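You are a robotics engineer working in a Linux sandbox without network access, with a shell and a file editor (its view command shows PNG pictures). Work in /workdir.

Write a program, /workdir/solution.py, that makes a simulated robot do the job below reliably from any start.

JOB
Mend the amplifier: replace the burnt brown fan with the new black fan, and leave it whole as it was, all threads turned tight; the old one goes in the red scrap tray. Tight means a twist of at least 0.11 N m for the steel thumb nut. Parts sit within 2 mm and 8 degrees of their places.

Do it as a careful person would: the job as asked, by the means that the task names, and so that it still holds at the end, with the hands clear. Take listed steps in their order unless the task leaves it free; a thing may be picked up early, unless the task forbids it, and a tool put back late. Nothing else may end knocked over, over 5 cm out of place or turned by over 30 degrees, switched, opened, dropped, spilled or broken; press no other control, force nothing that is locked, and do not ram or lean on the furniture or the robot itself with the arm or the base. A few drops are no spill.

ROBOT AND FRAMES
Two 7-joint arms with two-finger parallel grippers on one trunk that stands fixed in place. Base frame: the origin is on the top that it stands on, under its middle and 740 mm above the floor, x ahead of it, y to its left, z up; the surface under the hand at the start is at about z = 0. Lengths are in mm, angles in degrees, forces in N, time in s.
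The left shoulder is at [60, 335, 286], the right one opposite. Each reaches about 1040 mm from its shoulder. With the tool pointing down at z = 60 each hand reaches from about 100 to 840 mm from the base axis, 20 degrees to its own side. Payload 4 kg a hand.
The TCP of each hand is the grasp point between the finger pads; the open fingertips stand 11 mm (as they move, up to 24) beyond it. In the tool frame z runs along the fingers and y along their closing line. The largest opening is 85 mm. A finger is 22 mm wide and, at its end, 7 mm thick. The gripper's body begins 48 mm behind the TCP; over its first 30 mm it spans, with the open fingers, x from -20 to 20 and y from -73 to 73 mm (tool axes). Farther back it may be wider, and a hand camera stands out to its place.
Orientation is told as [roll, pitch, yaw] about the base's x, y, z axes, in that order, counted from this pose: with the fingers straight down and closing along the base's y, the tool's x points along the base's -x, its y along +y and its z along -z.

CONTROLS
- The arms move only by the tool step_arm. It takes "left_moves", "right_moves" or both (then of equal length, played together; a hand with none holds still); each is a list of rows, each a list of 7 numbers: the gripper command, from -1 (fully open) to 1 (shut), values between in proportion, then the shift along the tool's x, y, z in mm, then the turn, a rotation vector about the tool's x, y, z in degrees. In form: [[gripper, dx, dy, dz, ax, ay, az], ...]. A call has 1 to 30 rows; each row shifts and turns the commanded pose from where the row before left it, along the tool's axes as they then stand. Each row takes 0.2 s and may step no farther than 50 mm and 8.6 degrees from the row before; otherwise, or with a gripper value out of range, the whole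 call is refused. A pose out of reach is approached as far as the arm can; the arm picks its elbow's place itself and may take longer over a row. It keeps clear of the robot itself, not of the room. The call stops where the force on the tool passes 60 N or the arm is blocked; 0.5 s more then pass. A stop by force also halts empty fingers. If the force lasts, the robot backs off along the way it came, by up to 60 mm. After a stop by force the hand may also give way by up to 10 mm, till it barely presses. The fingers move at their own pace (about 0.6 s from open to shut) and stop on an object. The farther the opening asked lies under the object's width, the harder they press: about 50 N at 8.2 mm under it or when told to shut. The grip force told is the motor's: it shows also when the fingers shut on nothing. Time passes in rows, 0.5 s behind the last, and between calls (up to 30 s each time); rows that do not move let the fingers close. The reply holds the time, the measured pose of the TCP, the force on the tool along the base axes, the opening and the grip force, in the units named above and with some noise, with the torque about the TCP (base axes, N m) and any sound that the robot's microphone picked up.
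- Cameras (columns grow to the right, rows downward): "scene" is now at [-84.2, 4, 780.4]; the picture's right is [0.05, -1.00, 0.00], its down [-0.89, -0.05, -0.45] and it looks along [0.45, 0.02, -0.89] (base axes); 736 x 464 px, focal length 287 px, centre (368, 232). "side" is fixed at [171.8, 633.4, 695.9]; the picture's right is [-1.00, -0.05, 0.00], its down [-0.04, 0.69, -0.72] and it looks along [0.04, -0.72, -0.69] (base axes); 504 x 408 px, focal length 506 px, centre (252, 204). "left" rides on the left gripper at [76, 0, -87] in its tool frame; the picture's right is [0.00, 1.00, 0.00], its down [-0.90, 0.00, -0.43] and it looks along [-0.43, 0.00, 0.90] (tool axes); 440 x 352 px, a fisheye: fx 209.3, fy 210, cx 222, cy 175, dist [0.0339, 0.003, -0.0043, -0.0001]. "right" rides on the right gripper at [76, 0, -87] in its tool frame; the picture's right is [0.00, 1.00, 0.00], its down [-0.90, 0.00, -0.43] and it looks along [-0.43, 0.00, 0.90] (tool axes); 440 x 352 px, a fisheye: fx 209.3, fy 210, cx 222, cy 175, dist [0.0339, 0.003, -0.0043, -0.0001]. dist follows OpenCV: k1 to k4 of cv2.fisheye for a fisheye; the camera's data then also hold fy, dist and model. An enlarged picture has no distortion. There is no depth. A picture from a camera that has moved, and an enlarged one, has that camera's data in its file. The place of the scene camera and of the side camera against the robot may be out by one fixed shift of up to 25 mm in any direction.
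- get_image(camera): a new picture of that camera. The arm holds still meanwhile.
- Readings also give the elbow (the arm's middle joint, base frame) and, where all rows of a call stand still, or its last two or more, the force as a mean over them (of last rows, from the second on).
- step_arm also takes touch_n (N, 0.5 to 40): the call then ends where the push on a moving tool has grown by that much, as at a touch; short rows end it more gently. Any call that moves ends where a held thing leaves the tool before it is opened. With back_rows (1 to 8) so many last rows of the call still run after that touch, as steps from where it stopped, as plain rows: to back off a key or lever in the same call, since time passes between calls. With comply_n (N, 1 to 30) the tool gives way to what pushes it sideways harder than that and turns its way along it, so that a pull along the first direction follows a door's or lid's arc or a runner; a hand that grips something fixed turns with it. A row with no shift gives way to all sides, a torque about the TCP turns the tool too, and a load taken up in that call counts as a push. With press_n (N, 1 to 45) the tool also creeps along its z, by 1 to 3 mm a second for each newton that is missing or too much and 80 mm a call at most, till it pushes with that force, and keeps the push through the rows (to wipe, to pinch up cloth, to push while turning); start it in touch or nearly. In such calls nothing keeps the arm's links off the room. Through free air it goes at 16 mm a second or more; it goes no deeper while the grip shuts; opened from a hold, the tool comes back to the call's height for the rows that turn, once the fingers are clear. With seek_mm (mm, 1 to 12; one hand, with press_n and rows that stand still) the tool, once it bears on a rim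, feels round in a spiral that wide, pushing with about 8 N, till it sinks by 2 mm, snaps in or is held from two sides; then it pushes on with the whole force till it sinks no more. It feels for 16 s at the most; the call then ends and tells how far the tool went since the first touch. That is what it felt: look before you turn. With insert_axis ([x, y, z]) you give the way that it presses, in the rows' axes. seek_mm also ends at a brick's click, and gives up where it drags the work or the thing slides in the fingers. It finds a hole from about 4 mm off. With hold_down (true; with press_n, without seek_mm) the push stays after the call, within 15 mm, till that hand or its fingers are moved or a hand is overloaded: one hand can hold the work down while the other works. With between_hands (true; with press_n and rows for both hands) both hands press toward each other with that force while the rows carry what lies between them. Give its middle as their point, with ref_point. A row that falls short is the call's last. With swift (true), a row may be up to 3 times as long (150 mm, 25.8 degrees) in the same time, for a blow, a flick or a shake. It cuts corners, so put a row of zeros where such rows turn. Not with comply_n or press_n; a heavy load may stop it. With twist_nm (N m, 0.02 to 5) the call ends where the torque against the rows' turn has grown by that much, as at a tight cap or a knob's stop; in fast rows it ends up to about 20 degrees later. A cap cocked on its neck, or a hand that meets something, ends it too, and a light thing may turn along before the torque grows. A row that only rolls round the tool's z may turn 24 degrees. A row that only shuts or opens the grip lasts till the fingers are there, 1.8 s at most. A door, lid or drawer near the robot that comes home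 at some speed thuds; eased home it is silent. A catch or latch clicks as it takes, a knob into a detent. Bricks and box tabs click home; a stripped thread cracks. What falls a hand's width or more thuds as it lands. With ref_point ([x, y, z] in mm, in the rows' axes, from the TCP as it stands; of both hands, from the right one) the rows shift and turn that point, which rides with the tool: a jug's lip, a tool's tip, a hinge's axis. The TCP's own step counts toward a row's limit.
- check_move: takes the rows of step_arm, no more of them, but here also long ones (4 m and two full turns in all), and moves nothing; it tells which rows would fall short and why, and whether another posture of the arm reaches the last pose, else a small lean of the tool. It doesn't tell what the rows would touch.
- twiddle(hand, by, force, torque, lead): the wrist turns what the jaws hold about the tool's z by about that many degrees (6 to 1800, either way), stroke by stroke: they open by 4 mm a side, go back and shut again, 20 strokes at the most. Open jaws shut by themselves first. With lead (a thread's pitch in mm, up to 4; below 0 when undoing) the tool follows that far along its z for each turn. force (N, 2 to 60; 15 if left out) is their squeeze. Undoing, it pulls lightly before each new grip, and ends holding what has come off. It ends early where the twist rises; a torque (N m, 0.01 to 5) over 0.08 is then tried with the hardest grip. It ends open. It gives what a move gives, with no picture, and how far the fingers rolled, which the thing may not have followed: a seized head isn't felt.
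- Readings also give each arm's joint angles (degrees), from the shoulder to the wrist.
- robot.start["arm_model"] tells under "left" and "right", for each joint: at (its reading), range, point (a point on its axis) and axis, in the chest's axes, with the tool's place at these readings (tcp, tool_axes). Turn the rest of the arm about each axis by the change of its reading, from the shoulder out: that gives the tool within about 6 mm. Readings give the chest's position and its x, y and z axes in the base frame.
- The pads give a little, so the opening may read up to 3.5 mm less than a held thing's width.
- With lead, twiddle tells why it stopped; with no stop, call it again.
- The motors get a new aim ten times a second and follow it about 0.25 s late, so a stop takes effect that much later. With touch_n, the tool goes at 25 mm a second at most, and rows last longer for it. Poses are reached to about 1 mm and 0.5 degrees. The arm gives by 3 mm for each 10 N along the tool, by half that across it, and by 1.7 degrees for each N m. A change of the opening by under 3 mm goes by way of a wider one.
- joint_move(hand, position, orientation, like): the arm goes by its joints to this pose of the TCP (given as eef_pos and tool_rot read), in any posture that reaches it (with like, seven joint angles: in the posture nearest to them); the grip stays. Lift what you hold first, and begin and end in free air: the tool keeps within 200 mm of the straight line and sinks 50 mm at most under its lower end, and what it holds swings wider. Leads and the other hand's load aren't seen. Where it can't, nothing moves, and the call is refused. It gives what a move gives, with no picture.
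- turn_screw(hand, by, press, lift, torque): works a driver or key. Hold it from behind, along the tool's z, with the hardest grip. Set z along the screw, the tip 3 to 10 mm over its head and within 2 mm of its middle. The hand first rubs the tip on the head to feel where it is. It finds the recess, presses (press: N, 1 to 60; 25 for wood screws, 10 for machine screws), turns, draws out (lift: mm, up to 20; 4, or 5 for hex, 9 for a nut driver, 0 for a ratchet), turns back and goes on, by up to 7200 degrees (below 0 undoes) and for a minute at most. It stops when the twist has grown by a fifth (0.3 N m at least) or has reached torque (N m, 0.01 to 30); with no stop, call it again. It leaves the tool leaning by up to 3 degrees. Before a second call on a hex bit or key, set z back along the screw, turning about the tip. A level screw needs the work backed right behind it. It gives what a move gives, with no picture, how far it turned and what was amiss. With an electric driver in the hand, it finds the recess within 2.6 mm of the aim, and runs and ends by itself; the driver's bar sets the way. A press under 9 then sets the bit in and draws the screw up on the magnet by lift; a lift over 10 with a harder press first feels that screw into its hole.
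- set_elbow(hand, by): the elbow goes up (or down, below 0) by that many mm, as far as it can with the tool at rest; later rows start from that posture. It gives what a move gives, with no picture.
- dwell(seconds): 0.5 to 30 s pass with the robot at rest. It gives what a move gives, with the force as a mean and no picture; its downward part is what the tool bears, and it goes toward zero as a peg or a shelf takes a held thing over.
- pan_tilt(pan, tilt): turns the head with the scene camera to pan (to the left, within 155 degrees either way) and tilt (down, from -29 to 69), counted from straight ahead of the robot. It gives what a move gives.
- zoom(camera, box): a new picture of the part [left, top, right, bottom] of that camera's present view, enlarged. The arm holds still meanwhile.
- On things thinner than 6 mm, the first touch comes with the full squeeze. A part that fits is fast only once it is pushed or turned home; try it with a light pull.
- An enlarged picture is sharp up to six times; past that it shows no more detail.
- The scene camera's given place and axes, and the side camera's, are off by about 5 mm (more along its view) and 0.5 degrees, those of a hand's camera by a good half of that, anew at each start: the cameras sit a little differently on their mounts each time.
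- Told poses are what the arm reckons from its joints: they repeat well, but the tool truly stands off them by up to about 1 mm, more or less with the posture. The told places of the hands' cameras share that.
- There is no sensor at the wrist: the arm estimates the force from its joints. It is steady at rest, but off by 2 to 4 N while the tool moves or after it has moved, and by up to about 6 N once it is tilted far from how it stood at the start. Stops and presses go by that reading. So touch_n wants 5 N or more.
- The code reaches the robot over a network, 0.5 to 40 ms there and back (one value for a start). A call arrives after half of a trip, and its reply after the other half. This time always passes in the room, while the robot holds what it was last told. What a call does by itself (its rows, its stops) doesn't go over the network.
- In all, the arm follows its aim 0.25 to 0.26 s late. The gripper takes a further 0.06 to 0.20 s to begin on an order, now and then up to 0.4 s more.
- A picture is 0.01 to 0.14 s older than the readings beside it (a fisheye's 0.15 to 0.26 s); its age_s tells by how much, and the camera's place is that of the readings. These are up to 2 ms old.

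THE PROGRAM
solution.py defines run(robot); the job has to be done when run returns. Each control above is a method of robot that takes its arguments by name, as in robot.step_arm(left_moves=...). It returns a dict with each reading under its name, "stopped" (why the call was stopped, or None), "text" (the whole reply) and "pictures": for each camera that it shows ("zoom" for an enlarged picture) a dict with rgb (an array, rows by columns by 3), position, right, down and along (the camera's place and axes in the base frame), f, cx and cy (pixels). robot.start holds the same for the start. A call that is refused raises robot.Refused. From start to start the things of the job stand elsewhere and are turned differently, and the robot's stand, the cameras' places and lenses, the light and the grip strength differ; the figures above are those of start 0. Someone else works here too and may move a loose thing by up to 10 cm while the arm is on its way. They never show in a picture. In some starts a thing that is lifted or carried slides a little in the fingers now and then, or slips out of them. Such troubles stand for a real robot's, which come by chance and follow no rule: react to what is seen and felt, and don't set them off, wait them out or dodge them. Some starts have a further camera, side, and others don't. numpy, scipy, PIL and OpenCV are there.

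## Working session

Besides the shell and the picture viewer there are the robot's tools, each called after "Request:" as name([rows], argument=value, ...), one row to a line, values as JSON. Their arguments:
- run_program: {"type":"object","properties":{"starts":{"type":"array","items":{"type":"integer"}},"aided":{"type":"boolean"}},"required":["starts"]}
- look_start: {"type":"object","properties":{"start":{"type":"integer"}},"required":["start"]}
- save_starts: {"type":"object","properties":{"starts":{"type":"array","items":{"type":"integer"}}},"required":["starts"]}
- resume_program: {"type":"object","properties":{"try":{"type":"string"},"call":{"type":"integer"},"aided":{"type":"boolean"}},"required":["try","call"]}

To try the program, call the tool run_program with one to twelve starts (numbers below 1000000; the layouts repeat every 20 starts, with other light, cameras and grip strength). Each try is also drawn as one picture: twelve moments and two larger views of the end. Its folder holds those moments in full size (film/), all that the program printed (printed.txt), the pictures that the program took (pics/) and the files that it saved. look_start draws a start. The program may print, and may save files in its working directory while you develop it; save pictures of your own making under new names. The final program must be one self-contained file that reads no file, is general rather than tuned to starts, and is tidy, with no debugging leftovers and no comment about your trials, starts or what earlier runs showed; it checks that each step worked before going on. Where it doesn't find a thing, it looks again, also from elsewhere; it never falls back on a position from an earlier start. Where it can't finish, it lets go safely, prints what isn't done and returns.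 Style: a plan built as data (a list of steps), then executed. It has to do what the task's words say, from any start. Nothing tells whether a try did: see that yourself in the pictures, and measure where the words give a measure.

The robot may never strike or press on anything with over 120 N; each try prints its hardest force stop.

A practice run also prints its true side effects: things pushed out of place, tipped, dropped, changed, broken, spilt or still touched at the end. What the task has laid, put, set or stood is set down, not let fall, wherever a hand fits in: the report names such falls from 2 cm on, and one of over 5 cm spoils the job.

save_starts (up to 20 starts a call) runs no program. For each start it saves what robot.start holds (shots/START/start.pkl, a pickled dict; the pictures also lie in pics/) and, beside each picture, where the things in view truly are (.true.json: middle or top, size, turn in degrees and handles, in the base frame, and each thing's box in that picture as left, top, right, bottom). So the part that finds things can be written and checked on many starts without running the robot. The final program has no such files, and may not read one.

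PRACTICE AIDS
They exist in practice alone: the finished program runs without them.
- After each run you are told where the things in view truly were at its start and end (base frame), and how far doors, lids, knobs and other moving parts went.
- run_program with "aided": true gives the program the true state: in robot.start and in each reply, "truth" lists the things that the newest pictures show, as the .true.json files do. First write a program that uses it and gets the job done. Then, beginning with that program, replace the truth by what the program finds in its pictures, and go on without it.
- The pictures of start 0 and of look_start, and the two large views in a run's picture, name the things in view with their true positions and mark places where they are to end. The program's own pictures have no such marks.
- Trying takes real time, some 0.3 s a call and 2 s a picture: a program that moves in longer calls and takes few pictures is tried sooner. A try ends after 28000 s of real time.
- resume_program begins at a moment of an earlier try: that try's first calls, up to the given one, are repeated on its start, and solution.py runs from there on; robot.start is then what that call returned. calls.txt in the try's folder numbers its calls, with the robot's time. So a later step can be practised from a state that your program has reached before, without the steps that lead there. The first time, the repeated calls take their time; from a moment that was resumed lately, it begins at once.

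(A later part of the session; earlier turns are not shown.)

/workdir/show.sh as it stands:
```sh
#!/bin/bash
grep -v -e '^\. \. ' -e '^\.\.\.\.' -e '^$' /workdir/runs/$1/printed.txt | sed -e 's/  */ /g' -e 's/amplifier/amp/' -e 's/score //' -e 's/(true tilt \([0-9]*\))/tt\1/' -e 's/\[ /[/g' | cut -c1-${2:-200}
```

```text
  #443 707s guard score 0.97 at [325.7   19.64  72.83] yaw -3.2 tilt 0.2
  #446 710s scrap tray score 1.00 at [ 320.05 -190.87   30.14] yaw 0.3 tilt 2.6
  #449 711s old fan score 0.93 at [ 319.43 -191.28   32.65] yaw -89.5 tilt 2.3
The amplifier is mended.
cpu 44
. . . . . . . . . . . . . . . . . . . . . . . . . . . . . . . . . . . . . . . . . . . . . . . . . . . . . . . . . . . . . . . . . . . . . . . . . . . . . . . . . . . . . . . . . . . . . . . . . . . . . . . . . . . . . . . . . . . . . . . . . . . . . . . . . . . . . . . . . . . . . . . . . . . . . . . . . . . . . . . . . . . . . . . . . . . . . . . . . . . . . . . . . . . . . . . . . . . . . . . . . . . . . . . . . . . . . . . . . . . . . . . . . . . . . . . . . . . . . . . . . . . . . . . . . . . . . . . . . . . . . . . . . . . . . . . . . . . . . . . . . . . . . . . . . . . . . . . . . . . . . . . . . . . . . . . . . . . . . . . . . . . . . . . . . . . . . . . . . . . . . . . . . . . . . . . . . . . . . . . . . . . . . . . . . . . . . . . . . . . . . . . . . . . . . . . . . . . . . . . .

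start 65: the program ran to its end; ended at 706 s after 438 calls; force stops 0; side effects: none; picture: runs/028_start65/film.png
truly, at the start (base frame, mm): new black fan middle [345.0, 211.0, 17.0], turned -134.0 degrees; grey fan guard middle [329.0, 70.0, 69.0], turned -90.0 degrees; steel thumb nut middle [309.0, 90.0, 82.0], turned -90.0 degrees; steel thumb nut middle [349.0, 50.0, 82.0], turned -90.0 degrees; burnt brown fan middle [329.0, 70.0, 55.0], turned -90.0 degrees; red scrap tray top [319.0, -145.0, 14.0], turned -90.0 degrees; amplifier heat sink middle [329.0, 70.0, 43.0], turned -90.0 degrees; beige work board middle [343.0, 98.0, 6.0], turned -88.0 degrees; red scrap tray middle [319.0, -144.0, 21.0], turned -90.0 degrees; red trackball ball middle [546.0, 428.0, 24.0], turned -30.0 degrees; small white dish middle [546.0, 428.0, 10.0], turned -30.0 degrees; folded teal t-shirt middle [330.0, -403.0, 29.0], turned -179.0 degrees; grey t-shirt middle [614.0, -399.0, 54.0], its own corners (two of the hem, then the upper outer ends) [[697.0, -437.0, 2.0], [672.0, -420.0, 2.0], [703.0, -350.0, 26.0], [692.0, -357.0, 1.0]], the middle of its top edge [584.0, -389.0, 88.0], 10% lying open; folded teal t-shirt middle [334.0, -409.0, 9.0], turned 179.0 degrees; teal t-shirt middle [329.0, 568.0, 44.0], its own corners (two of the hem, then the upper outer ends) [[235.0, 560.0, 3.0], [339.0, 586.0, 2.0], [248.0, 442.0, 12.0], [260.0, 627.0, 1.0]], the middle of its top edge [438.0, 536.0, 4.0], 12% lying open
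truly, at the end (base frame, mm): new black fan middle [322.0, 70.0, 55.0], turned 177.0 degrees; grey fan guard middle [322.0, 71.0, 69.0], turned -94.0 degrees; steel thumb nut middle [303.0, 92.0, 82.0], turned 105.0 degrees; steel thumb nut middle [341.0, 49.0, 82.0], turned 112.0 degrees; burnt brown fan middle [319.0, -142.0, 23.0], turned -90.0 degrees; red scrap tray top [319.0, -143.0, 13.0], turned -90.0 degrees; red scrap tray middle [319.0, -142.0, 20.0], turned -90.0 degrees; amplifier heat sink middle [322.0, 70.0, 43.0], turned -93.0 degrees; teal t-shirt middle [329.0, 568.0, 44.0], its own corners (two of the hem, then the upper outer ends) [[235.0, 560.0, 3.0], [339.0, 586.0, 2.0], [248.0, 442.0, 12.0], [260.0, 627.0, 1.0]], the middle of its top edge [438.0, 536.0, 4.0], 12% lying open; beige work board middle [343.0, 99.0, 6.0], turned -88.0 degrees; red trackball ball middle [546.0, 428.0, 24.0], turned -30.0 degrees; folded teal t-shirt middle [330.0, -403.0, 29.0], turned -179.0 degrees; folded teal t-shirt middle [334.0, -409.0, 9.0], turned 179.0 degrees; small white dish middle [546.0, 428.0, 10.0], turned -30.0 degrees
s amplifier score 1.00 at [327.69  70.21  45.51] yaw 0.6 tilt 0.6
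  #263 395s guard score 0.96 at [328.14  70.63  73.1 ] yaw 0.4 tilt 0.2
== screw the first nut tight  #263 395s
  #266 398s first nut score 0.97 at [285.56 -42.38  24.64] yaw 3.6 tilt 0.0
  #284 421s amplifier score 1.00 at [327.64  70.22  45.67] yaw 0.6 tilt 0.4
  #285 421s first nut HELD score 0.96 at [357.88  73.63 119.14] yaw 93.9 tilt 0.3 inhand [  0.59   0.01 -10.26] [ 0.35 -0.23]
  #294 434s first nut sunk [2.4  2.41 0.73 0.1 ]
  #327 523s first nut firm [2.15 0.18 0.6 ]
  #331 530s first nut firm [3.15 0.02 2.1 ]
  #336 534s amplifier score 1.00 at [326.86  70.3   45.43] yaw -0.9 tilt 0.1
  #343 542s first nut proud 0.09
== screw the second nut tight  #343 542s
  #346 545s second nut score 0.85 at [272.71 177.36  24.74] yaw 9.5 tilt 0.0
  #364 569s amplifier score 1.00 at [327.87  70.68  45.45] yaw -0.9 tilt 1.4
  #365 569s second nut HELD score 0.93 at [357.35  73.41 119.81] yaw -86.0 tilt 0.4 inhand [  0.38   0.02 -10.09] [0.53 0.03]
  #374 582s second nut sunk [ 2.4   2.49 -0.18 -0.13]
  #407 672s second nut firm [1.05 0.13 0.1 ]
  #411 679s second nut firm [ 2.45 -0.04 -1.2 ]
  #415 686s second nut firm [2.55 0.06 4.5 ]
  #420 690s amplifier score 1.00 at [321.35  70.05  45.74] yaw -3.6 tilt 0.7
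  #427 698s second nut proud 0.09
== look the work over  #427 698s
  #430 699s amplifier score 1.00 at [321.26  70.13  44.67] yaw -3.6 tilt 0.4
  #431 699s guard score 0.92 at [322.08  70.42  72.71] yaw -3.7 tilt 0.3
  #434 703s scrap tray score 1.00 at [ 318.26 -142.1    30.11] yaw 0.1 tilt 2.9
  #437 704s old fan score 0.92 at [ 318.59 -141.52   32.51] yaw 0.2 tilt 2.6
The amplifier is mended.
cpu 34
. . . . . . . . . . . . . . . . . . . . . . . . . . . . . . . . . . . . . . . . . . . . . . . . . . . . . . . . . . . . . . . . . . . . . . . . . . . . . . . . . . . . . . . . . . . . . . . . . . . . . . . . . . . . . . . . . . . . . . . . . . . . . . . . . . . . . . . . . . . . . . . . . . . . . . . . . . . . . . . . . . . . . . . . . . . . . . . . . . . . . . . . . . . . . . . . . . . . . . . . . . . . . . . . . . . . . . . . . . . . . . . . . . . . . . . . . . . . . . . . . . . . . . . . . . . . . . . . . . . . . . . . . . . . . . . . . . . . . . . . . . . . . . . . . . . . . . . . . . . . . . . . . . . . . . . . . . . . . . . . . . . . . . . . . . . . . . . . . . . . . . . . . . . . . . . . . . . . . . . . . . . . . . . . . . . . . . . . . . . . . . . . . . . . . . . . . . . . . . . .

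start 66: the program ran to its end; ended at 717 s after 442 calls; force stops 0; side effects: none; picture: runs/028_start66/film.png
truly, at the start (base frame, mm): new black fan middle [446.0, 98.0, 16.0], turned 41.0 degrees; grey fan guard middle [329.0, 120.0, 69.0], turned -90.0 degrees; steel thumb nut middle [309.0, 140.0, 82.0], turned -90.0 degrees; steel thumb nut middle [349.0, 100.0, 82.0], turned -90.0 degrees; burnt brown fan middle [329.0, 120.0, 55.0], turned -90.0 degrees; red scrap tray top [319.0, -94.0, 14.0], turned -90.0 degrees; red scrap tray middle [319.0, -94.0, 21.0], turned -90.0 degrees; amplifier heat sink middle [329.0, 120.0, 43.0], turned -90.0 degrees; red trackball ball middle [599.0, 478.0, 24.0], turned 8.0 degrees; folded teal t-shirt middle [330.0, -353.0, 29.0], turned -179.0 degrees; teal t-shirt middle [329.0, 618.0, 44.0], its own corners (two of the hem, then the upper outer ends) [[235.0, 610.0, 3.0], [339.0, 636.0, 2.0], [248.0, 492.0, 12.0], [260.0, 677.0, 1.0]], the middle of its top edge [438.0, 586.0, 4.0], 12% lying open; beige work board middle [332.0, 161.0, 6.0], turned -93.0 degrees; folded teal t-shirt middle [334.0, -359.0, 9.0], turned 179.0 degrees; small white dish middle [599.0, 478.0, 10.0], turned 8.0 degrees
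truly, at the end (base frame, mm): new black fan middle [326.0, 119.0, 55.0], turned 88.0 degrees; grey fan guard middle [326.0, 119.0, 69.0], turned -92.0 degrees; steel thumb nut middle [307.0, 140.0, 82.0], turned 104.0 degrees; steel thumb nut middle [345.0, 98.0, 82.0], turned 147.0 degrees; burnt brown fan middle [320.0, -91.0, 24.0], turned 180.0 degrees; red scrap tray top [319.0, -92.0, 14.0], turned -90.0 degrees; red scrap tray middle [319.0, -92.0, 21.0], turned -90.0 degrees; amplifier heat sink middle [326.0, 119.0, 43.0], turned -92.0 degrees; beige work board middle [333.0, 162.0, 6.0], turned -93.0 degrees; teal t-shirt middle [329.0, 618.0, 44.0], its own corners (two of the hem, then the upper outer ends) [[235.0, 610.0, 3.0], [339.0, 636.0, 2.0], [248.0, 492.0, 12.0], [260.0, 677.0, 1.0]], the middle of its top edge [438.0, 586.0, 4.0], 12% lying open; folded teal t-shirt middle [330.0, -353.0, 29.0], turned -179.0 degrees; folded teal t-shirt middle [334.0, -359.0, 9.0], turned 179.0 degrees; red trackball ball middle [599.0, 478.0, 24.0], turned 8.0 degrees; small white dish middle [599.0, 478.0, 10.0], turned 8.0 degrees
71  45.8 ] yaw 0.5 tilt 0.8
  #264 399s guard score 0.97 at [330.65 118.86  73.4 ] yaw 0.4 tilt 0.1
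== screw the first nut tight  #264 399s
  #267 402s first nut score 1.00 at [258.88  20.78  24.85] yaw 6.4 tilt 0.0
  #286 426s amplifier score 1.00 at [330.31 119.66  46.48] yaw -0.2 tilt 0.3
  #287 426s first nut HELD score 1.00 at [361.03 124.67 121.65] yaw 96.9 tilt 0.4 inhand [ 1.13  0.   -8.05] [ 0.1  -0.11]
  #295 438s first nut sunk [ 2.4   2.82  0.38 -0.28]
  #328 529s first nut firm [0.75 0.   1.9 ]
  #332 536s first nut firm [3.65 0.01 1.3 ]
  #336 543s first nut firm [3.85 0.15 2.5 ]
  #341 547s amplifier score 1.00 at [330.55 118.99  45.27] yaw -0.6 tilt 0.3
  #348 556s first nut proud -0.1
== screw the second nut tight  #348 556s
  #351 557s second nut score 1.00 at [267.42 220.29  24.81] yaw 12.2 tilt 0.0
  #368 580s amplifier score 1.00 at [331.26 119.38  45.57] yaw -0.6 tilt 0.7
  #369 580s second nut HELD score 0.98 at [359.49 123.73 121.45] yaw -82.4 tilt 0.3 inhand [-0.11 -0.01 -8.85] [0.04 0.1 ]
  #378 592s second nut sunk [ 2.4   3.23 -0.48  0.69]
  #411 683s second nut firm [0.65 0.08 2.1 ]
  #415 690s second nut firm [2.65 0.03 2.2 ]
  #419 697s second nut firm [2.55 0.16 1.6 ]
  #424 701s amplifier score 1.00 at [326.17 118.38  45.3 ] yaw -2.3 tilt 0.3
  #431 710s second nut proud -0.0
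== look the work over  #431 710s
  #434 711s amplifier score 1.00 at [325.83 118.95  45.49] yaw -2.3 tilt 0.4
  #435 711s guard score 0.96 at [326.64 118.88  73.55] yaw -2.3 tilt 0.1
  #438 714s scrap tray score 1.00 at [319.52 -91.42  31.09] yaw -0.5 tilt 3.6
  #441 715s old fan score 0.95 at [320.33 -90.58  33.77] yaw -90.5 tilt 3.3
The amplifier is mended.
cpu 33
. . . . . . . . . . . . . . . . . . . . . . . . . . . . . . . . . . . . . . . . . . . . . . . . . . . . . . . . . . . . . . . . . . . . . . . . . . . . . . . . . . . . . . . . . . . . . . . . . . . . . . . . . . . . . . . . . . . . . . . . . . . . . . . . . . . . . . . . . . . . . . . . . . . . . . . . . . . . . . . . . . . . . . . . . . . . . . . . . . . . . . . . . . . . . . . . . . . . . . . . . . . . . . . . . . . . . . . . . . . . . . . . . . . . . . . . . . . . . . . . . . . . . . . . . . . . . . . . . . . . . . . . . . . . . . . . . . . . . . . . . . . . . . . . . . . . . . . . . . . . . . . . . . . . . . . . . . . . . . . . . . . . . . . . . . . . . . . . . . . . . . . . . . . . . . . . . . . . . . . . . . . . . . . . . . . . . . . . . . . . . . . . . . . . . . . . . . . . . . . .

start 67: the program ran to its end; ended at 702 s after 439 calls; force stops 0; side effects: none; picture: runs/028_start67/film.png
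truly, at the start (base frame, mm): new black fan middle [397.0, 193.0, 17.0], turned -87.0 degrees; grey fan guard middle [329.0, -30.0, 69.0], turned -90.0 degrees; steel thumb nut middle [309.0, -10.0, 82.0], turned -90.0 degrees; steel thumb nut middle [349.0, -50.0, 82.0], turned -90.0 degrees; burnt brown fan middle [329.0, -30.0, 55.0], turned -90.0 degrees; red scrap tray top [494.0, 13.0, 9.0], turned -3.0 degrees; red trackball ball middle [570.0, 323.0, 24.0], turned -4.0 degrees; red scrap tray middle [495.0, 13.0, 16.0], turned -3.0 degrees; beige work board middle [364.0, 12.0, 6.0], turned -83.0 degrees; small white dish middle [570.0, 323.0, 10.0], turned -4.0 degrees; amplifier heat sink middle [329.0, -30.0, 43.0], turned -90.0 degrees; teal t-shirt middle [328.0, 468.0, 44.0], its own corners (two of the hem, then the upper outer ends) [[235.0, 460.0, 3.0], [339.0, 486.0, 2.0], [248.0, 342.0, 12.0], [260.0, 527.0, 1.0]], the middle of its top edge [438.0, 436.0, 4.0], 12% lying open; folded teal t-shirt middle [330.0, -503.0, 29.0], turned -179.0 degrees
truly, at the end (base frame, mm): new black fan middle [328.0, -28.0, 55.0], turned -91.0 degrees; grey fan guard middle [328.0, -28.0, 69.0], turned -91.0 degrees; steel thumb nut middle [308.0, -8.0, 82.0], turned 116.0 degrees; steel thumb nut middle [348.0, -48.0, 82.0], turned 158.0 degrees; burnt brown fan middle [495.0, 13.0, 19.0], turned -93.0 degrees; red scrap tray top [493.0, 13.0, 9.0], turned 0.0 degrees; red scrap tray middle [494.0, 13.0, 16.0], turned 0.0 degrees; beige work board middle [364.0, 13.0, 6.0], turned -83.0 degrees; amplifier heat sink middle [328.0, -28.0, 43.0], turned -91.0 degrees; teal t-shirt middle [328.0, 468.0, 44.0], its own corners (two of the hem, then the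 upper outer ends) [[235.0, 460.0, 3.0], [339.0, 486.0, 2.0], [248.0, 342.0, 12.0], [260.0, 527.0, 1.0]], the middle of its top edge [438.0, 436.0, 4.0], 12% lying open; red trackball ball middle [570.0, 323.0, 24.0], turned -4.0 degrees; small white dish middle [570.0, 323.0, 10.0], turned -4.0 degrees
62 397s guard short [ 0.04 -0.29 -0.18]
  #267 400s amplifier score 0.83 at [329.84 -27.73  45.45] yaw 4.2 tilt 0.6
  #268 400s guard score 0.95 at [329.68 -27.73  72.52] yaw 4.2 tilt 0.2
== screw the first nut tight  #268 400s
  #271 403s first nut score 1.00 at [329.23  90.24  24.25] yaw -4.7 tilt 0.0
  #289 428s amplifier score 1.00 at [330.17 -28.14  44.88] yaw 4.1 tilt 0.7
  #290 428s first nut HELD score 0.93 at [359.87 -27.97 119.57] yaw 85.6 tilt 0.5 inhand [ 0.05  0.01 -9.73] [0.41 0.03]
  #299 440s first nut sunk [ 2.2   2.35  0.53 -0.04]
  #332 528s first nut firm [ 2.65 -0.11  0.7 ]
  #336 535s first nut firm [3.65 0.09 1.  ]
  #341 538s amplifier score 1.00 at [330.52 -27.19  44.61] yaw 0.6 tilt 0.2
  #348 547s first nut proud 0.1
== screw the second nut tight  #348 547s
  #351 549s second nut score 0.97 at [209.84 -31.55  17.94] yaw 2.4 tilt 0.0
  #370 574s amplifier score 1.00 at [330.71 -27.31  45.22] yaw 0.6 tilt 1.0
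  #371 574s second nut HELD score 0.96 at [360.53 -27.48 119.78] yaw -94.5 tilt 0.8 inhand [ 0.23  0.02 -9.72] [0.7  0.17]
  #379 586s second nut sunk [ 2.2   1.86  0.14 -0.15]
  #412 675s second nut firm [ 1.65  0.08 -0.3 ]
  #416 682s second nut firm [ 3.45 -0.05 -0.3 ]
  #421 686s amplifier score 1.00 at [328.59 -27.74  45.24] yaw -0.5 tilt 0.6
  #428 694s second nut proud 0.1
== look the work over  #428 694s
  #431 695s amplifier score 1.00 at [328.53 -27.16  44.89] yaw -0.4 tilt 0.5
  #432 695s guard score 0.99 at [328.29 -27.74  72.83] yaw -0.9 tilt 0.2
  #435 698s scrap tray score 1.00 at [494.87  13.29  26.08] yaw -0.1 tilt 5.4
  #438 700s old fan score 0.95 at [496.37  13.24  28.5 ] yaw -2.8 tilt 5.3
The amplifier is mended.
cpu 35
. . . . . . . . . . . . . . . . . . . . . . . . . . . . . . . . . . . . . . . . . . . . . . . . . . . . . . . . . . . . . . . . . . . . . . . . . . . . . . . . . . . . . . . . . . . . . . . . . . . . . . . . . . . . . . . . . . . . . . . . . . . . . . . . . . . . . . . . . . . . . . . . . . . . . . . . . . . . . . . . . . . . . . . . . . . . . . . . . . . . . . . . . . . . . . . . . . . . . . . . . . . . . . . . . . . . . . . . . . . . . . . . . . . . . . . . . . . . . . . . . . . . . . . . . . . . . . . . . . . . . . . . . . . . . . . . . . . . . . . . . . . . . . . . . . . . . . . . . . . . . . . . . . . . . . . . . . . . . . . . . . . . . . . . . . . . . . . . . . . . . . . . . . . . . . . . . . . . . . . . . . . . . . . . . . . . . . . . . . . . . . . . . . . . . . . . . . . . . . . .

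start 68: the program ran to its end; ended at 708 s after 440 calls; force stops 0; side effects: none; picture: runs/028_start68/film.png
truly, at the start (base frame, mm): new black fan middle [234.0, 147.0, 17.0], turned -69.0 degrees; grey fan guard middle [329.0, 70.0, 69.0], turned -90.0 degrees; steel thumb nut middle [309.0, 90.0, 82.0], turned -90.0 degrees; steel thumb nut middle [349.0, 50.0, 82.0], turned -90.0 degrees; burnt brown fan middle [329.0, 70.0, 55.0], turned -90.0 degrees; red scrap tray top [319.0, -145.0, 14.0], turned -90.0 degrees; red trackball ball middle [612.0, 415.0, 24.0], turned -15.0 degrees; small white dish middle [612.0, 415.0, 10.0], turned -15.0 degrees; red scrap tray middle [319.0, -144.0, 21.0], turned -90.0 degrees; amplifier heat sink middle [329.0, 70.0, 43.0], turned -90.0 degrees; teal t-shirt middle [328.0, 568.0, 44.0], its own corners (two of the hem, then the upper outer ends) [[235.0, 560.0, 3.0], [339.0, 586.0, 2.0], [248.0, 442.0, 12.0], [260.0, 627.0, 1.0]], the middle of its top edge [438.0, 536.0, 4.0], 12% lying open; beige work board middle [323.0, 98.0, 6.0], turned -101.0 degrees
truly, at the end (base frame, mm): new black fan middle [324.0, 74.0, 55.0], turned -102.0 degrees; grey fan guard middle [324.0, 73.0, 69.0], turned -102.0 degrees; steel thumb nut middle [309.0, 97.0, 82.0], turned 118.0 degrees; steel thumb nut middle [340.0, 49.0, 82.0], turned 110.0 degrees; burnt brown fan middle [321.0, -142.0, 23.0], turned 180.0 degrees; red scrap tray top [320.0, -143.0, 14.0], turned -90.0 degrees; red scrap tray middle [320.0, -142.0, 21.0], turned -90.0 degrees; amplifier heat sink middle [324.0, 73.0, 43.0], turned -102.0 degrees; teal t-shirt middle [328.0, 568.0, 44.0], its own corners (two of the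 hem, then the upper outer ends) [[235.0, 560.0, 3.0], [339.0, 586.0, 2.0], [248.0, 442.0, 12.0], [260.0, 627.0, 1.0]], the middle of its top edge [438.0, 536.0, 4.0], 12% lying open; beige work board middle [324.0, 99.0, 6.0], turned -101.0 degrees; folded teal t-shirt middle [330.0, -403.0, 29.0], turned -179.0 degrees; folded teal t-shirt middle [334.0, -409.0, 9.0], turned 179.0 degrees; red trackball ball middle [612.0, 415.0, 24.0], turned -15.0 degrees; small white dish middle [612.0, 415.0, 10.0], turned -15.0 degrees
 yaw 1.3 tilt 1.1
  #260 390s guard score 0.99 at [328.42  69.95  72.42] yaw 1.2 tilt 0.0
== screw the first nut tight  #260 390s
  #263 392s first nut score 1.00 at [258.98 -28.35  24.14] yaw 3.4 tilt 0.0
  #282 418s amplifier score 1.00 at [329.19  70.56  44.99] yaw 1.3 tilt 0.1
  #283 418s first nut HELD score 0.98 at [357.69  73.61 118.95] yaw 94.3 tilt 0.3 inhand [ 0.11  0.   -9.75] [0.29 0.01]
  #291 430s first nut sunk [ 2.5   2.13 -0.13  0.09]
  #324 518s first nut firm [ 0.85 -0.1   1.4 ]
  #328 525s first nut firm [3.65 0.05 0.4 ]
  #332 532s first nut firm [3.65 0.05 0.6 ]
  #337 535s amplifier score 1.00 at [330.63  73.78  44.84] yaw -6.6 tilt 0.2
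  #344 544s first nut proud -0.3
== screw the second nut tight  #344 544s
  #347 546s second nut score 0.95 at [296.87 184.56  24.73] yaw 9.6 tilt 0.0
  #364 570s amplifier score 1.00 at [331.17  73.69  45.15] yaw -6.6 tilt 0.9
  #365 570s second nut HELD score 0.93 at [360.25  76.42 119.65] yaw -85.9 tilt 0.4 inhand [ 0.29 -0.   -9.85] [0.19 0.1 ]
  #375 584s second nut sunk [2.5  2.33 0.21 0.51]
  #408 672s second nut firm [ 0.95 -0.16 -0.5 ]
  #412 679s second nut firm [2.45 0.01 0.1 ]
  #416 687s second nut firm [ 3.05 -0.08 -0.3 ]
  #421 691s amplifier score 1.00 at [323.63  73.09  44.86] yaw -12.0 tilt 0.3
  #429 700s second nut proud -0.1
== look the work over  #429 700s
  #432 701s amplifier score 1.00 at [323.7   72.95  44.73] yaw -12.0 tilt 0.4
  #433 701s guard score 0.99 at [323.91  72.96  72.53] yaw -11.7 tilt 0.3
  #436 704s scrap tray score 1.00 at [ 319.58 -142.64   30.28] yaw -0.2 tilt 2.8
  #439 706s old fan score 0.91 at [ 319.98 -141.     32.5 ] yaw -89.8 tilt 2.5
The amplifier is mended.
cpu 35
. . . . . . . . . . . . . . . . . . . . . . . . . . . . . . . . . . . . . . . . . . . . . . . . . . . . . . . . . . . . . . . . . . . . . . . . . . . . . . . . . . . . . . . . . . . . . . . . . . . . . . . . . . . . . . . . . . . . . . . . . . . . . . . . . . . . . . . . . . . . . . . . . . . . . . . . . . . . . . . . . . . . . . . . . . . . . . . . . . . . . . . . . . . . . . . . . . . . . . . . . . . . . . . . . . . . . . . . . . . . . . . . . . . . . . . . . . . . . . . . . . . . . . . . . . . . . . . . . . . . . . . . . . . . . . . . . . . . . . . . . . . . . . . . . . . . . . . . . . . . . . . . . . . . . . . . . . . . . . . . . . . . . . . . . . . . . . . . . . . . . . . . . . . . . . . . . . . . . . . . . . . . . . . . . . . . . . . . . . . . . . . . .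 . . . . . . . . . . . . . . .

start 69: the program ran to its end; ended at 688 s after 426 calls; force stops 0; side effects: none; picture: runs/028_start69/film.png
truly, at the start (base frame, mm): new black fan middle [222.0, 6.0, 16.0], turned -169.0 degrees; grey fan guard middle [329.0, -80.0, 69.0], turned -90.0 degrees; steel thumb nut middle [309.0, -60.0, 82.0], turned -90.0 degrees; steel thumb nut middle [349.0, -100.0, 82.0], turned -90.0 degrees; burnt brown fan middle [329.0, -80.0, 55.0], turned -90.0 degrees; red scrap tray top [319.0, -295.0, 15.0], turned -90.0 degrees; red trackball ball middle [532.0, 277.0, 24.0], turned -14.0 degrees; small white dish middle [532.0, 277.0, 10.0], turned -14.0 degrees; beige work board middle [336.0, -18.0, 6.0], turned -90.0 degrees; amplifier heat sink middle [329.0, -80.0, 43.0], turned -90.0 degrees; grey t-shirt middle [614.0, -549.0, 54.0], its own corners (two of the hem, then the upper outer ends) [[697.0, -587.0, 2.0], [672.0, -570.0, 2.0], [703.0, -500.0, 26.0], [692.0, -507.0, 1.0]], the middle of its top edge [584.0, -539.0, 88.0], 10% lying open; folded teal t-shirt middle [330.0, -553.0, 29.0], turned -179.0 degrees; red scrap tray middle [319.0, -295.0, 22.0], turned -90.0 degrees; folded teal t-shirt middle [334.0, -559.0, 9.0], turned 179.0 degrees
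truly, at the end (base frame, mm): new black fan middle [326.0, -82.0, 55.0], turned 174.0 degrees; grey fan guard middle [326.0, -82.0, 69.0], turned -95.0 degrees; steel thumb nut middle [308.0, -60.0, 82.0], turned 136.0 degrees; steel thumb nut middle [344.0, -104.0, 82.0], turned 121.0 degrees; burnt brown fan middle [320.0, -294.0, 25.0], turned 180.0 degrees; red scrap tray top [320.0, -294.0, 15.0], turned -90.0 degrees; red scrap tray middle [320.0, -294.0, 22.0], turned -90.0 degrees; amplifier heat sink middle [326.0, -82.0, 43.0], turned -95.0 degrees; teal t-shirt middle [329.0, 418.0, 44.0], its own corners (two of the hem, then the upper outer ends) [[235.0, 410.0, 3.0], [339.0, 436.0, 2.0], [248.0, 292.0, 12.0], [260.0, 477.0, 1.0]], the middle of its top edge [438.0, 386.0, 4.0], 12% lying open; beige work board middle [337.0, -17.0, 6.0], turned -90.0 degrees; folded teal t-shirt middle [330.0, -553.0, 29.0], turned -179.0 degrees; folded teal t-shirt middle [334.0, -559.0, 9.0], turned 179.0 degrees; red trackball ball middle [532.0, 277.0, 24.0], turned -14.0 degrees; small white dish middle [532.0, 277.0, 10.0], turned -14.0 degrees
d short [ 0.33  0.34 -0.08]
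  #257 397s amplifier score 0.93 at [328.14 -81.54  45.35] yaw 1.1 tilt 0.9
  #258 397s guard score 0.99 at [328.37 -81.5   72.82] yaw 1.4 tilt 0.2
== screw the first nut tight  #258 397s
  #261 400s first nut score 1.00 at [329.53  40.26  24.1 ] yaw -10.6 tilt 0.0
  #278 423s amplifier score 1.00 at [327.7  -82.15  44.47] yaw 1.0 tilt 0.7
  #279 423s first nut HELD score 0.96 at [357.84 -85.45 118.15] yaw 80.6 tilt 0.3 inhand [ -0.05  -0.   -11.95] [0.11 0.26]
  #288 436s first nut sunk [2.6  2.03 1.1  0.39]
  #321 521s first nut firm [ 3.15  0.04 -0.7 ]
  #325 529s first nut firm [4.05 0.24 0.8 ]
  #330 533s amplifier score 1.00 at [328.64 -81.09  44.82] yaw -2.9 tilt 0.3
  #337 541s first nut proud 0.1
== screw the second nut tight  #337 541s
  #340 542s second nut score 0.97 at [ 292.51 -196.5    23.85] yaw -1.9 tilt 0.0
  #357 564s amplifier score 1.00 at [329.33 -81.48  44.87] yaw -3.0 tilt 0.5
  #358 564s second nut HELD score 0.98 at [357.02 -83.99 119.85] yaw -99.7 tilt 0.1 inhand [-0.31 -0.02 -9.65] [0.02 0.25]
  #366 576s second nut sunk [ 2.6   2.63 -0.13  0.34]
  #399 661s second nut firm [ 2.65  0.02 -0.8 ]
  #403 668s second nut firm [ 2.95  0.   -1.2 ]
  #408 672s amplifier score 1.00 at [325.81 -81.7   44.81] yaw -5.1 tilt 0.0
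  #415 681s second nut proud 0.1
== look the work over  #415 681s
  #418 682s amplifier score 1.00 at [326.29 -81.88  44.73] yaw -5.2 tilt 0.4
  #419 682s guard score 1.00 at [326.66 -82.34  72.63] yaw -5.4 tilt 0.2
  #422 685s scrap tray score 1.00 at [ 320.25 -293.78   31.7 ] yaw 0.2 tilt 0.1
  #425 686s old fan score 0.92 at [ 320.19 -293.12   33.84] yaw -89.9 tilt 0.9
The amplifier is mended.
cpu 34
. . . . . . . . . . . . . . . . . . . . . . . . . . . . . . . . . . . . . . . . . . . . . . . . . . . . . . . . . . . . . . . . . . . . . . . . . . . . . . . . . . . . . . . . . . . . . . . . . . . . . . . . . . . . . . . . . . . . . . . . . . . . . . . . . . . . . . . . . . . . . . . . . . . . . . . . . . . . . . . . . . . . . . . . . . . . . . . . . . . . . . . . . . . . . . . . . . . . . . . . . . . . . . . . . . . . . . . . . . . . . . . . . . . . . . . . . . . . . . . . . . . . . . . . . . . . . . . . . . . . . . . . . . . . . . . . . . . . . . . . . . . . . . . . . . . . . . . . . . . . . . . . . . . . . . . . . . . . . . . . . . . . . . . . . . . . . . . . . . . . . . . . . . . . . . . . . . . . . . . . . . . . . . . . . . . . . . . . . . . . . . . . . . . . . . . . . . . . . . . .

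start 70: the program ran to its end; ended at 699 s after 436 calls; force stops 0; side effects: none; picture: runs/028_start70/film.png
truly, at the start (base frame, mm): new black fan middle [390.0, 209.0, 20.0], turned 136.0 degrees; grey fan guard middle [329.0, -80.0, 69.0], turned -90.0 degrees; steel thumb nut middle [309.0, -60.0, 82.0], turned -90.0 degrees; steel thumb nut middle [349.0, -100.0, 82.0], turned -90.0 degrees; burnt brown fan middle [329.0, -80.0, 55.0], turned -90.0 degrees; red scrap tray top [319.0, -294.0, 14.0], turned -90.0 degrees; red trackball ball middle [566.0, 279.0, 24.0], turned -16.0 degrees; red scrap tray middle [319.0, -294.0, 21.0], turned -90.0 degrees; small white dish middle [566.0, 279.0, 10.0], turned -16.0 degrees; beige work board middle [374.0, -48.0, 6.0], turned -93.0 degrees; amplifier heat sink middle [329.0, -80.0, 43.0], turned -90.0 degrees; folded teal t-shirt middle [330.0, -553.0, 29.0], turned -179.0 degrees; folded teal t-shirt middle [334.0, -559.0, 9.0], turned 179.0 degrees
truly, at the end (base frame, mm): new black fan middle [321.0, -80.0, 55.0], turned 88.0 degrees; grey fan guard middle [322.0, -80.0, 69.0], turned -92.0 degrees; steel thumb nut middle [302.0, -59.0, 82.0], turned 80.0 degrees; steel thumb nut middle [340.0, -101.0, 82.0], turned 25.0 degrees; burnt brown fan middle [320.0, -292.0, 24.0], turned 180.0 degrees; red scrap tray top [320.0, -293.0, 14.0], turned -90.0 degrees; red scrap tray middle [320.0, -292.0, 21.0], turned -90.0 degrees; amplifier heat sink middle [321.0, -80.0, 43.0], turned -92.0 degrees; teal t-shirt middle [329.0, 418.0, 44.0], its own corners (two of the hem, then the upper outer ends) [[235.0, 410.0, 3.0], [339.0, 436.0, 2.0], [248.0, 292.0, 12.0], [260.0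, 477.0, 1.0]], the middle of its top edge [438.0, 386.0, 4.0], 12% lying open; beige work board middle [375.0, -47.0, 6.0], turned -93.0 degrees; folded teal t-shirt middle [330.0, -553.0, 29.0], turned -179.0 degrees; folded teal t-shirt middle [334.0, -559.0, 9.0], turned 179.0 degrees; red trackball ball middle [566.0, 279.0, 24.0], turned -16.0 degrees; small white dish middle [566.0, 279.0, 10.0], turned -16.0 degrees
hort [-0.2  -0.02  0.14]
  #261 398s amplifier score 1.00 at [328.49 -81.68  44.83] yaw 2.3 tilt 0.1
  #262 398s guard score 0.95 at [327.86 -82.12  72.19] yaw 2.2 tilt 0.3
== screw the first nut tight  #262 398s
  #265 400s first nut score 0.95 at [330.01  39.6   24.  ] yaw -10.9 tilt 0.0
  #282 423s amplifier score 1.00 at [328.32 -81.04  44.7 ] yaw 2.3 tilt 0.1
  #283 423s first nut HELD score 0.98 at [357.77 -85.84 120.08] yaw -100.2 tilt 0.6 inhand [ 0.11 -0.01 -9.32] [-0.    0.37]
  #294 437s first nut sunk [ 2.6   2.66  0.45 -0.19]
  #327 525s first nut firm [ 2.65  0.35 -0.6 ]
  #331 532s first nut firm [3.25 0.16 0.8 ]
  #336 536s amplifier score 1.00 at [328.33 -81.7   44.81] yaw -0.2 tilt 0.2
  #343 544s first nut proud -0.1
== screw the second nut tight  #343 544s
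  #346 546s second nut score 0.90 at [208.82 -83.33  17.54] yaw -2.8 tilt 0.0
  #364 569s amplifier score 1.00 at [328.26 -80.81  44.85] yaw -0.1 tilt 0.1
  #365 569s second nut HELD score 0.96 at [357.71 -85.88 120.53] yaw -100.4 tilt 0.5 inhand [-0.72 -0.01 -8.57] [0.02 0.58]
  #376 584s second nut sunk [ 2.4   3.21 -0.41 -0.13]
  #409 671s second nut firm [2.65 0.14 0.9 ]
  #413 679s second nut firm [ 2.85  0.2  -0.3 ]
  #418 682s amplifier score 1.00 at [320.84 -80.66  44.65] yaw -2.3 tilt 0.1
  #425 691s second nut proud -0.2
== look the work over  #425 691s
  #428 692s amplifier score 1.00 at [320.92 -80.34  44.44] yaw -2.3 tilt 0.2
  #429 692s guard score 0.99 at [321.7  -80.35  71.96] yaw -2.3 tilt 0.2
  #432 695s scrap tray score 1.00 at [ 319.91 -291.97   30.32] yaw -0.5 tilt 3.3
  #435 696s old fan score 0.94 at [ 320.18 -291.52   32.93] yaw -90.5 tilt 2.9
The amplifier is mended.
cpu 34
. . . . . . . . . . . . . . . . . . . . . . . . . . . . . . . . . . . . . . . . . . . . . . . . . . . . . . . . . . . . . . . . . . . . . . . . . . . . . . . . . . . . . . . . . . . . . . . . . . . . . . . . . . . . . . . . . . . . . . . . . . . . . . . . . . . . . . . . . . . . . . . . . . . . . . . . . . . . . . . . . . . . . . . . . . . . . . . . . . . . . . . . . . . . . . . . . . . . . . . . . . . . . . . . . . . . . . . . . . . . . . . . . . . . . . . . . . . . . . . . . . . . . . . . . . . . . . . . . . . . . . . . . . . . . . . . . . . . . . . . . . . . . . . . . . . . . . . . . . . . . . . . . . . . . . . . . . . . . . . . . . . . . . . . . . . . . . . . . . . . . . . . . . . . . . . . . . . . . . . . . . . . . . . . . . . . . . . . . . . . . . . . . . . . . . . . . . . . . . . .

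start 71: the program ran to its end; ended at 732 s after 444 calls; force stops 0; side effects: none; picture: runs/028_start71/film.png
truly, at the start (base frame, mm): new black fan middle [202.0, 158.0, 16.0], turned 163.0 degrees; grey fan guard middle [329.0, 120.0, 69.0], turned -90.0 degrees; steel thumb nut middle [309.0, 140.0, 82.0], turned -90.0 degrees; steel thumb nut middle [349.0, 100.0, 82.0], turned -90.0 degrees; burnt brown fan middle [329.0, 120.0, 55.0], turned -90.0 degrees; red scrap tray top [319.0, -95.0, 11.0], turned -90.0 degrees; amplifier heat sink middle [329.0, 120.0, 43.0], turned -90.0 degrees; red trackball ball middle [576.0, 495.0, 24.0], turned -17.0 degrees; red scrap tray middle [319.0, -95.0, 18.0], turned -90.0 degrees; small white dish middle [576.0, 495.0, 10.0], turned -17.0 degrees; beige work board middle [319.0, 120.0, 6.0], turned -90.0 degrees; teal t-shirt middle [329.0, 618.0, 44.0], its own corners (two of the hem, then the upper outer ends) [[235.0, 610.0, 3.0], [339.0, 636.0, 2.0], [248.0, 492.0, 12.0], [260.0, 677.0, 1.0]], the middle of its top edge [438.0, 586.0, 4.0], 12% lying open
truly, at the end (base frame, mm): new black fan middle [321.0, 122.0, 55.0], turned 175.0 degrees; grey fan guard middle [321.0, 122.0, 69.0], turned -95.0 degrees; steel thumb nut middle [303.0, 143.0, 82.0], turned 143.0 degrees; steel thumb nut middle [339.0, 100.0, 82.0], turned 156.0 degrees; burnt brown fan middle [318.0, -93.0, 21.0], turned -180.0 degrees; red scrap tray top [320.0, -94.0, 11.0], turned -90.0 degrees; red scrap tray middle [320.0, -94.0, 18.0], turned -90.0 degrees; amplifier heat sink middle [321.0, 122.0, 43.0], turned -95.0 degrees; beige work board middle [320.0, 121.0, 6.0], turned -90.0 degrees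; teal t-shirt middle [329.0, 618.0, 44.0], its own corners (two of the hem, then the upper outer ends) [[235.0, 610.0, 3.0], [339.0, 636.0, 2.0], [248.0, 492.0, 12.0], [260.0, 677.0, 1.0]], the middle of its top edge [438.0, 586.0, 4.0], 12% lying open; folded teal t-shirt middle [330.0, -353.0, 29.0], turned -179.0 degrees; folded teal t-shirt middle [334.0, -359.0, 9.0], turned 179.0 degrees; red trackball ball middle [576.0, 495.0, 24.0], turned -17.0 degrees; small white dish middle [576.0, 495.0, 10.0], turned -17.0 degrees
yaw 1.9 tilt 0.3
  #260 405s guard score 0.99 at [327.92 121.88  72.72] yaw 1.6 tilt 0.3
== screw the first nut tight  #260 405s
  #263 408s first nut score 1.00 at [259.67  23.15  24.24] yaw 6.7 tilt 0.0
  #280 431s amplifier score 1.00 at [326.54 121.14  44.12] yaw 1.9 tilt 0.1
  #281 431s first nut HELD score 0.89 at [356.31 126.82 120.58] yaw 97.8 tilt 0.9 inhand [-0.    0.02 -9.42] [0.88 0.24]
  #292 446s first nut sunk [ 2.2   0.86  0.36 -0.28]
  #325 536s first nut firm [-0.35 -0.18  0.7 ]
  #329 543s first nut firm [3.05 0.   1.8 ]
  #333 550s first nut firm [3.65 0.01 0.1 ]
  #338 554s amplifier score 1.00 at [326.19 122.13  45.69] yaw -2.0 tilt 0.2
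  #345 563s first nut proud -0.21
== screw the second nut tight  #345 563s
  #348 564s second nut score 0.88 at [365.79   4.95  24.75] yaw 12.5 tilt 0.0
  #367 589s amplifier score 1.00 at [326.2  121.02  45.14] yaw -2.2 tilt 0.7
  #368 589s second nut HELD score 0.88 at [356.24 127.24 120.44] yaw -82.2 tilt 0.3 inhand [ 0.51  0.01 -9.16] [0.62 0.3 ]
  #379 603s second nut sunk [ 2.5   1.82 -0.75  0.32]
  #412 695s second nut firm [ 0.95 -0.18  0.2 ]
  #416 702s second nut firm [ 3.35 -0.06  3.  ]
  #420 710s second nut firm [ 3.95 -0.06  0.7 ]
  #425 714s amplifier score 1.00 at [321.83 121.23  45.41] yaw -5.3 tilt 0.4
  #433 725s second nut proud -0.41
== look the work over  #433 725s
  #436 726s amplifier score 1.00 at [321.08 122.2   45.48] yaw -5.3 tilt 0.6
  #437 726s guard score 0.99 at [321.39 122.23  73.38] yaw -5.2 tilt 0.2
  #440 729s scrap tray score 1.00 at [320.73 -94.11  28.21] yaw -0.2 tilt 0.2
  #443 730s old fan score 0.90 at [319.18 -93.04  31.04] yaw -90.2 tilt 0.1
The amplifier is mended.
cpu 34
. . . . . . . . . . . . . . . . . . . . . . . . . . . . . . . . . . . . . . . . . . . . . . . . . . . . . . . . . . . . . . . . . . . . . . . . . . . . . . . . . . . . . . . . . . . . . . . . . . . . . . . . . . . . . . . . . . . . . . . . . . . . . . . . . . . . . . . . . . . . . . . . . . . . . . . . . . . . . . . . . . . . . . . . . . . . . . . . . . . . . . . . . . . . . . . . . . . . . . . . . . . . . . . . . . . . . . . . . . . . . . . . . . . . . . . . . . . . . . . . . . . . . . . . . . . . . . . . . . . . . . . . . . . . . . . . . . . . . . . . . . . . . . . . . . . . . . . . . . . . . . . . . . . . . . . . . . . . . . . . . . . . . . . . . . . . . . . . . . . . . . . . . . . . . . . . . . . . . . . . . . . . . . . . . . . . . . . . . . . . . . . . .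 . . . . . . . . . . . . . . .
```

```bash
cd /workdir; grep -H "Trying\|crack\|sound\|thud" runs/028_*/printed.txt | cut -c1-200; cat x4.py | head -60; ./show.sh 024_start24 150 | tail -32
```

```text
runs/028_start64/printed.txt:Trying to fit the new fan: the new fan is no longer where it was.
runs/028_start67/printed.txt:Trying to fit the new fan: the new fan stopped 34 mm over its seat.
def _state(job,hand):
    t=job.robot.get_image(camera='right')['truth']
    n=min((x for x in t if x['name']=='steel thumb nut'),key=lambda x:apart(x['centre'],job.hand.position)); a=[x for x in t if x['name']=='amplifier heat sink']
    return n['yaw'],(a[0]['yaw'] if a else np.nan)
def _exp(robot):
    job=Job(robot); job.survey()
    def stroke(p,angle,pace=10):
        spin=-np.sign(angle)*65
        hand.open(27); hand.roll_to(spin)
        start=hand.at(job.grasp_pose(nut)[:3,3],spin)
        hand.move(start,2); za=hand.position[2]-start[2,3]; fa=hand.reading['right_wrist_force'][2]
        hand.opening=0.0; hand.send([hand.row()]*2+[hand.row((0,0,-p))]+[hand.row()]*2)
        z0=hand.position[2]-start[2,3]; f0=hand.reading['right_wrist_force'][2]; t0=hand.reading['right_wrist_torque'][2]
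        n=int(abs(angle)/pace)
        hand.send([hand.row((0,0,PITCH*angle/360/n),(0,0,angle/n))]*n+[hand.row()]*2)
        z1=hand.position[2]-start[2,3]; f1=hand.reading['right_wrist_force'][2]; t1=hand.reading['right_wrist_torque'][2]
        ny,ay=_state(job,hand)
        hand.send([hand.row((0,0,p))]); z2=hand.position[2]-start[2,3]; f2=hand.reading['right_wrist_force'][2]
        print('p %.0f angle %4.0f: nut-amp %5.0f amp %4.0f | z %.1f %.1f %.1f %.1f (sink %.1f) | f %.1f %.1f %.1f %.1f (drop %.1f) | t %.2f %.2f'%(p,angle,wrap(ny-ay),ay,za,z0,z1,z2,z0-z1,fa,f0,f1,f2,f0-f1,t0,t1))
    nut=job.nuts[0]; hand=job.reach_for_nut(nut,-65)
    for _ in range(4): stroke(5,130)
    for _ in range(12): stroke(5,-130)
    hand.open(27); hand.rise(job.cruise)
    nut=job.nuts[1]; hand=job.reach_for_nut(nut,-65)
    for _ in range(3): stroke(7,100)
    for _ in range(9): stroke(7,-130,19)
    hand.open(27); hand.rise(job.cruise)
_run=_exp
p 5 angle 130: nut-amp -101 amp -90 | z 0.3 0.5 0.6 0.6 (sink -0.1) | f -0.4 9.9 12.9 1.9 (drop -3.0) | t -0.23 -0.04
p 5 angle 130: nut-amp 29 amp -90 | z -0.0 0.1 0.2 0.2 (sink -0.1) | f 0.5 11.1 12.6 3.9 (drop -1.5) | t -0.17 -0.22
p 5 angle 130: nut-amp 159 amp -90 | z -0.6 -0.7 -0.5 -0.4 (sink -0.2) | f 0.7 13.3 11.8 1.3 (drop 1.5) | t -0.06 0.00
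p 5 angle -130: nut-amp 29 amp -90 | z -0.5 -0.5 -0.9 -0.8 (sink 0.4) | f 1.0 11.8 8.7 -0.3 (drop 3.1) | t -0.02 -0.13
p 5 angle -130: nut-amp -99 amp -91 | z 0.3 0.2 -0.2 -0.1 (sink 0.4) | f -0.2 12.0 9.2 0.4 (drop 2.8) | t -0.16 -0.16
p 5 angle -130: nut-amp 130 amp -91 | z -1.0 -1.1 -1.3 -1.3 (sink 0.2) | f 1.0 12.2 10.2 0.3 (drop 2.0) | t -0.03 -0.12
p 5 angle -130: nut-amp -1 amp -90 | z -0.0 -0.2 -0.6 -0.6 (sink 0.4) | f 1.5 10.4 12.1 1.1 (drop -1.7) | t -0.13 -0.15
p 5 angle -130: nut-amp -64 amp -91 | z 0.4 -0.7 -3.6 -0.0 (sink 2.9) | f 1.8 10.4 6.0 -0.7 (drop 4.4) | t -0.12 0.12
p 5 angle -130: nut-amp -79 amp -104 | z 0.3 -0.0 -3.6 0.7 (sink 3.6) | f -0.2 11.1 5.0 -1.7 (drop 6.1) | t -0.14 0.16
p 5 angle -130: nut-amp -101 amp -105 | z -0.7 -0.6 -3.6 -0.1 (sink 3.0) | f -1.2 12.2 6.7 -1.5 (drop 5.5) | t -0.11 0.13
p 5 angle -130: nut-amp -113 amp -108 | z -0.0 0.1 -3.3 0.6 (sink 3.4) | f 0.1 11.7 4.3 1.0 (drop 7.4) | t -0.05 0.04
p 5 angle -130: nut-amp -124 amp -119 | z 0.1 0.2 -3.5 -0.0 (sink 3.7) | f 0.8 11.1 4.5 -0.3 (drop 6.6) | t -0.07 0.20
p 5 angle -130: nut-amp -130 amp -122 | z 0.3 0.2 -3.6 0.8 (sink 3.8) | f 1.2 11.4 6.3 0.1 (drop 5.1) | t -0.14 -0.10
p 5 angle -130: nut-amp -144 amp -124 | z -0.1 -0.3 -3.5 -2.9 (sink 3.2) | f -0.2 10.6 8.9 0.2 (drop 1.7) | t -0.16 0.00
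p 5 angle -130: nut-amp -150 amp -127 | z 0.3 0.3 -3.5 -2.2 (sink 3.8) | f 0.3 11.2 4.0 0.4 (drop 7.2) | t -0.08 -0.10
 #150 235s amp 1.00 at [343.54 27.44 44.86] yaw -36.4 tilt 0.5 ERR [-0.46 0.46 -0.14] yaw -0.4 tt0
 #153 237s amp 1.00 at [344.51 28.36 45.06] yaw -36.2 tilt 0.3 ERR [0.5 1.35 0.06] yaw -0.2 tt0
 #156 239s amp 1.00 at [343.73 27.51 44.36] yaw -36.4 tilt 0.7 ERR [-0.25 0.51 -0.64] yaw -0.4 tt0
 settle 0: [-0.12 0.27 0.01] [0.1 -0.1 -0. ] -> [-0.12 0.27 0.01] [0.1 -0.1 -0. ] j [15.2, 63.5, -80.8, 94.5, 64.1, 79.7, -116.0]
p 7 angle 100: nut-amp 98 amp -126 | z 0.3 0.6 0.6 0.6 (sink 0.0) | f -0.1 14.6 15.3 1.8 (drop -0.7) | t 0.01 -0.13
p 7 angle 100: nut-amp -159 amp -127 | z -0.7 -0.6 -0.8 -0.7 (sink 0.2) | f 0.1 13.2 13.3 -0.6 (drop -0.1) | t -0.18 -0.11
p 7 angle 100: nut-amp -60 amp -127 | z -0.4 -0.3 -0.1 -0.1 (sink -0.2) | f 0.1 14.6 15.0 0.4 (drop -0.4) | t -0.10 -0.07
p 7 angle -130: nut-amp 171 amp -127 | z -0.2 -0.1 -0.5 -0.5 (sink 0.4) | f 0.3 12.6 12.0 0.1 (drop 0.6) | t -0.15 -0.25
p 7 angle -130: nut-amp 40 amp -127 | z -1.0 -1.0 -1.5 -1.5 (sink 0.5) | f 0.3 14.4 15.2 1.1 (drop -0.8) | t -0.03 -0.04
p 7 angle -130: nut-amp -42 amp -127 | z -0.5 -0.4 -3.4 -1.3 (sink 3.0) | f 0.8 15.1 9.3 -0.3 (drop 5.8) | t -0.09 0.18
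p 7 angle -130: nut-amp -89 amp -130 | z -0.0 0.4 -3.6 1.2 (sink 4.0) | f 0.2 15.5 8.7 0.6 (drop 6.8) | t -0.14 0.04
p 7 angle -130: nut-amp -105 amp -135 | z -0.3 0.1 -3.8 1.1 (sink 3.9) | f 0.3 14.4 5.2 1.6 (drop 9.2) | t -0.13 0.07
p 7 angle -130: nut-amp -128 amp -138 | z -0.4 -0.2 -3.7 0.6 (sink 3.5) | f 0.6 13.5 7.8 -0.2 (drop 5.7) | t -0.09 0.07
p 7 angle -130: nut-amp -133 amp -140 | z -0.3 -0.1 -3.5 0.5 (sink 3.4) | f 0.8 11.6 8.9 1.9 (drop 2.7) | t 0.02 0.04
p 7 angle -130: nut-amp -145 amp -145 | z 0.2 0.2 -3.7 -0.2 (sink 3.9) | f 1.6 13.0 7.2 0.4 (drop 5.8) | t -0.16 0.05
p 7 angle -130: nut-amp -151 amp -147 | z -0.0 0.2 -3.7 0.2 (sink 3.9) | f 0.0 12.8 8.8 0.3 (drop 4.0) | t -0.05 0.19
cpu 15
```

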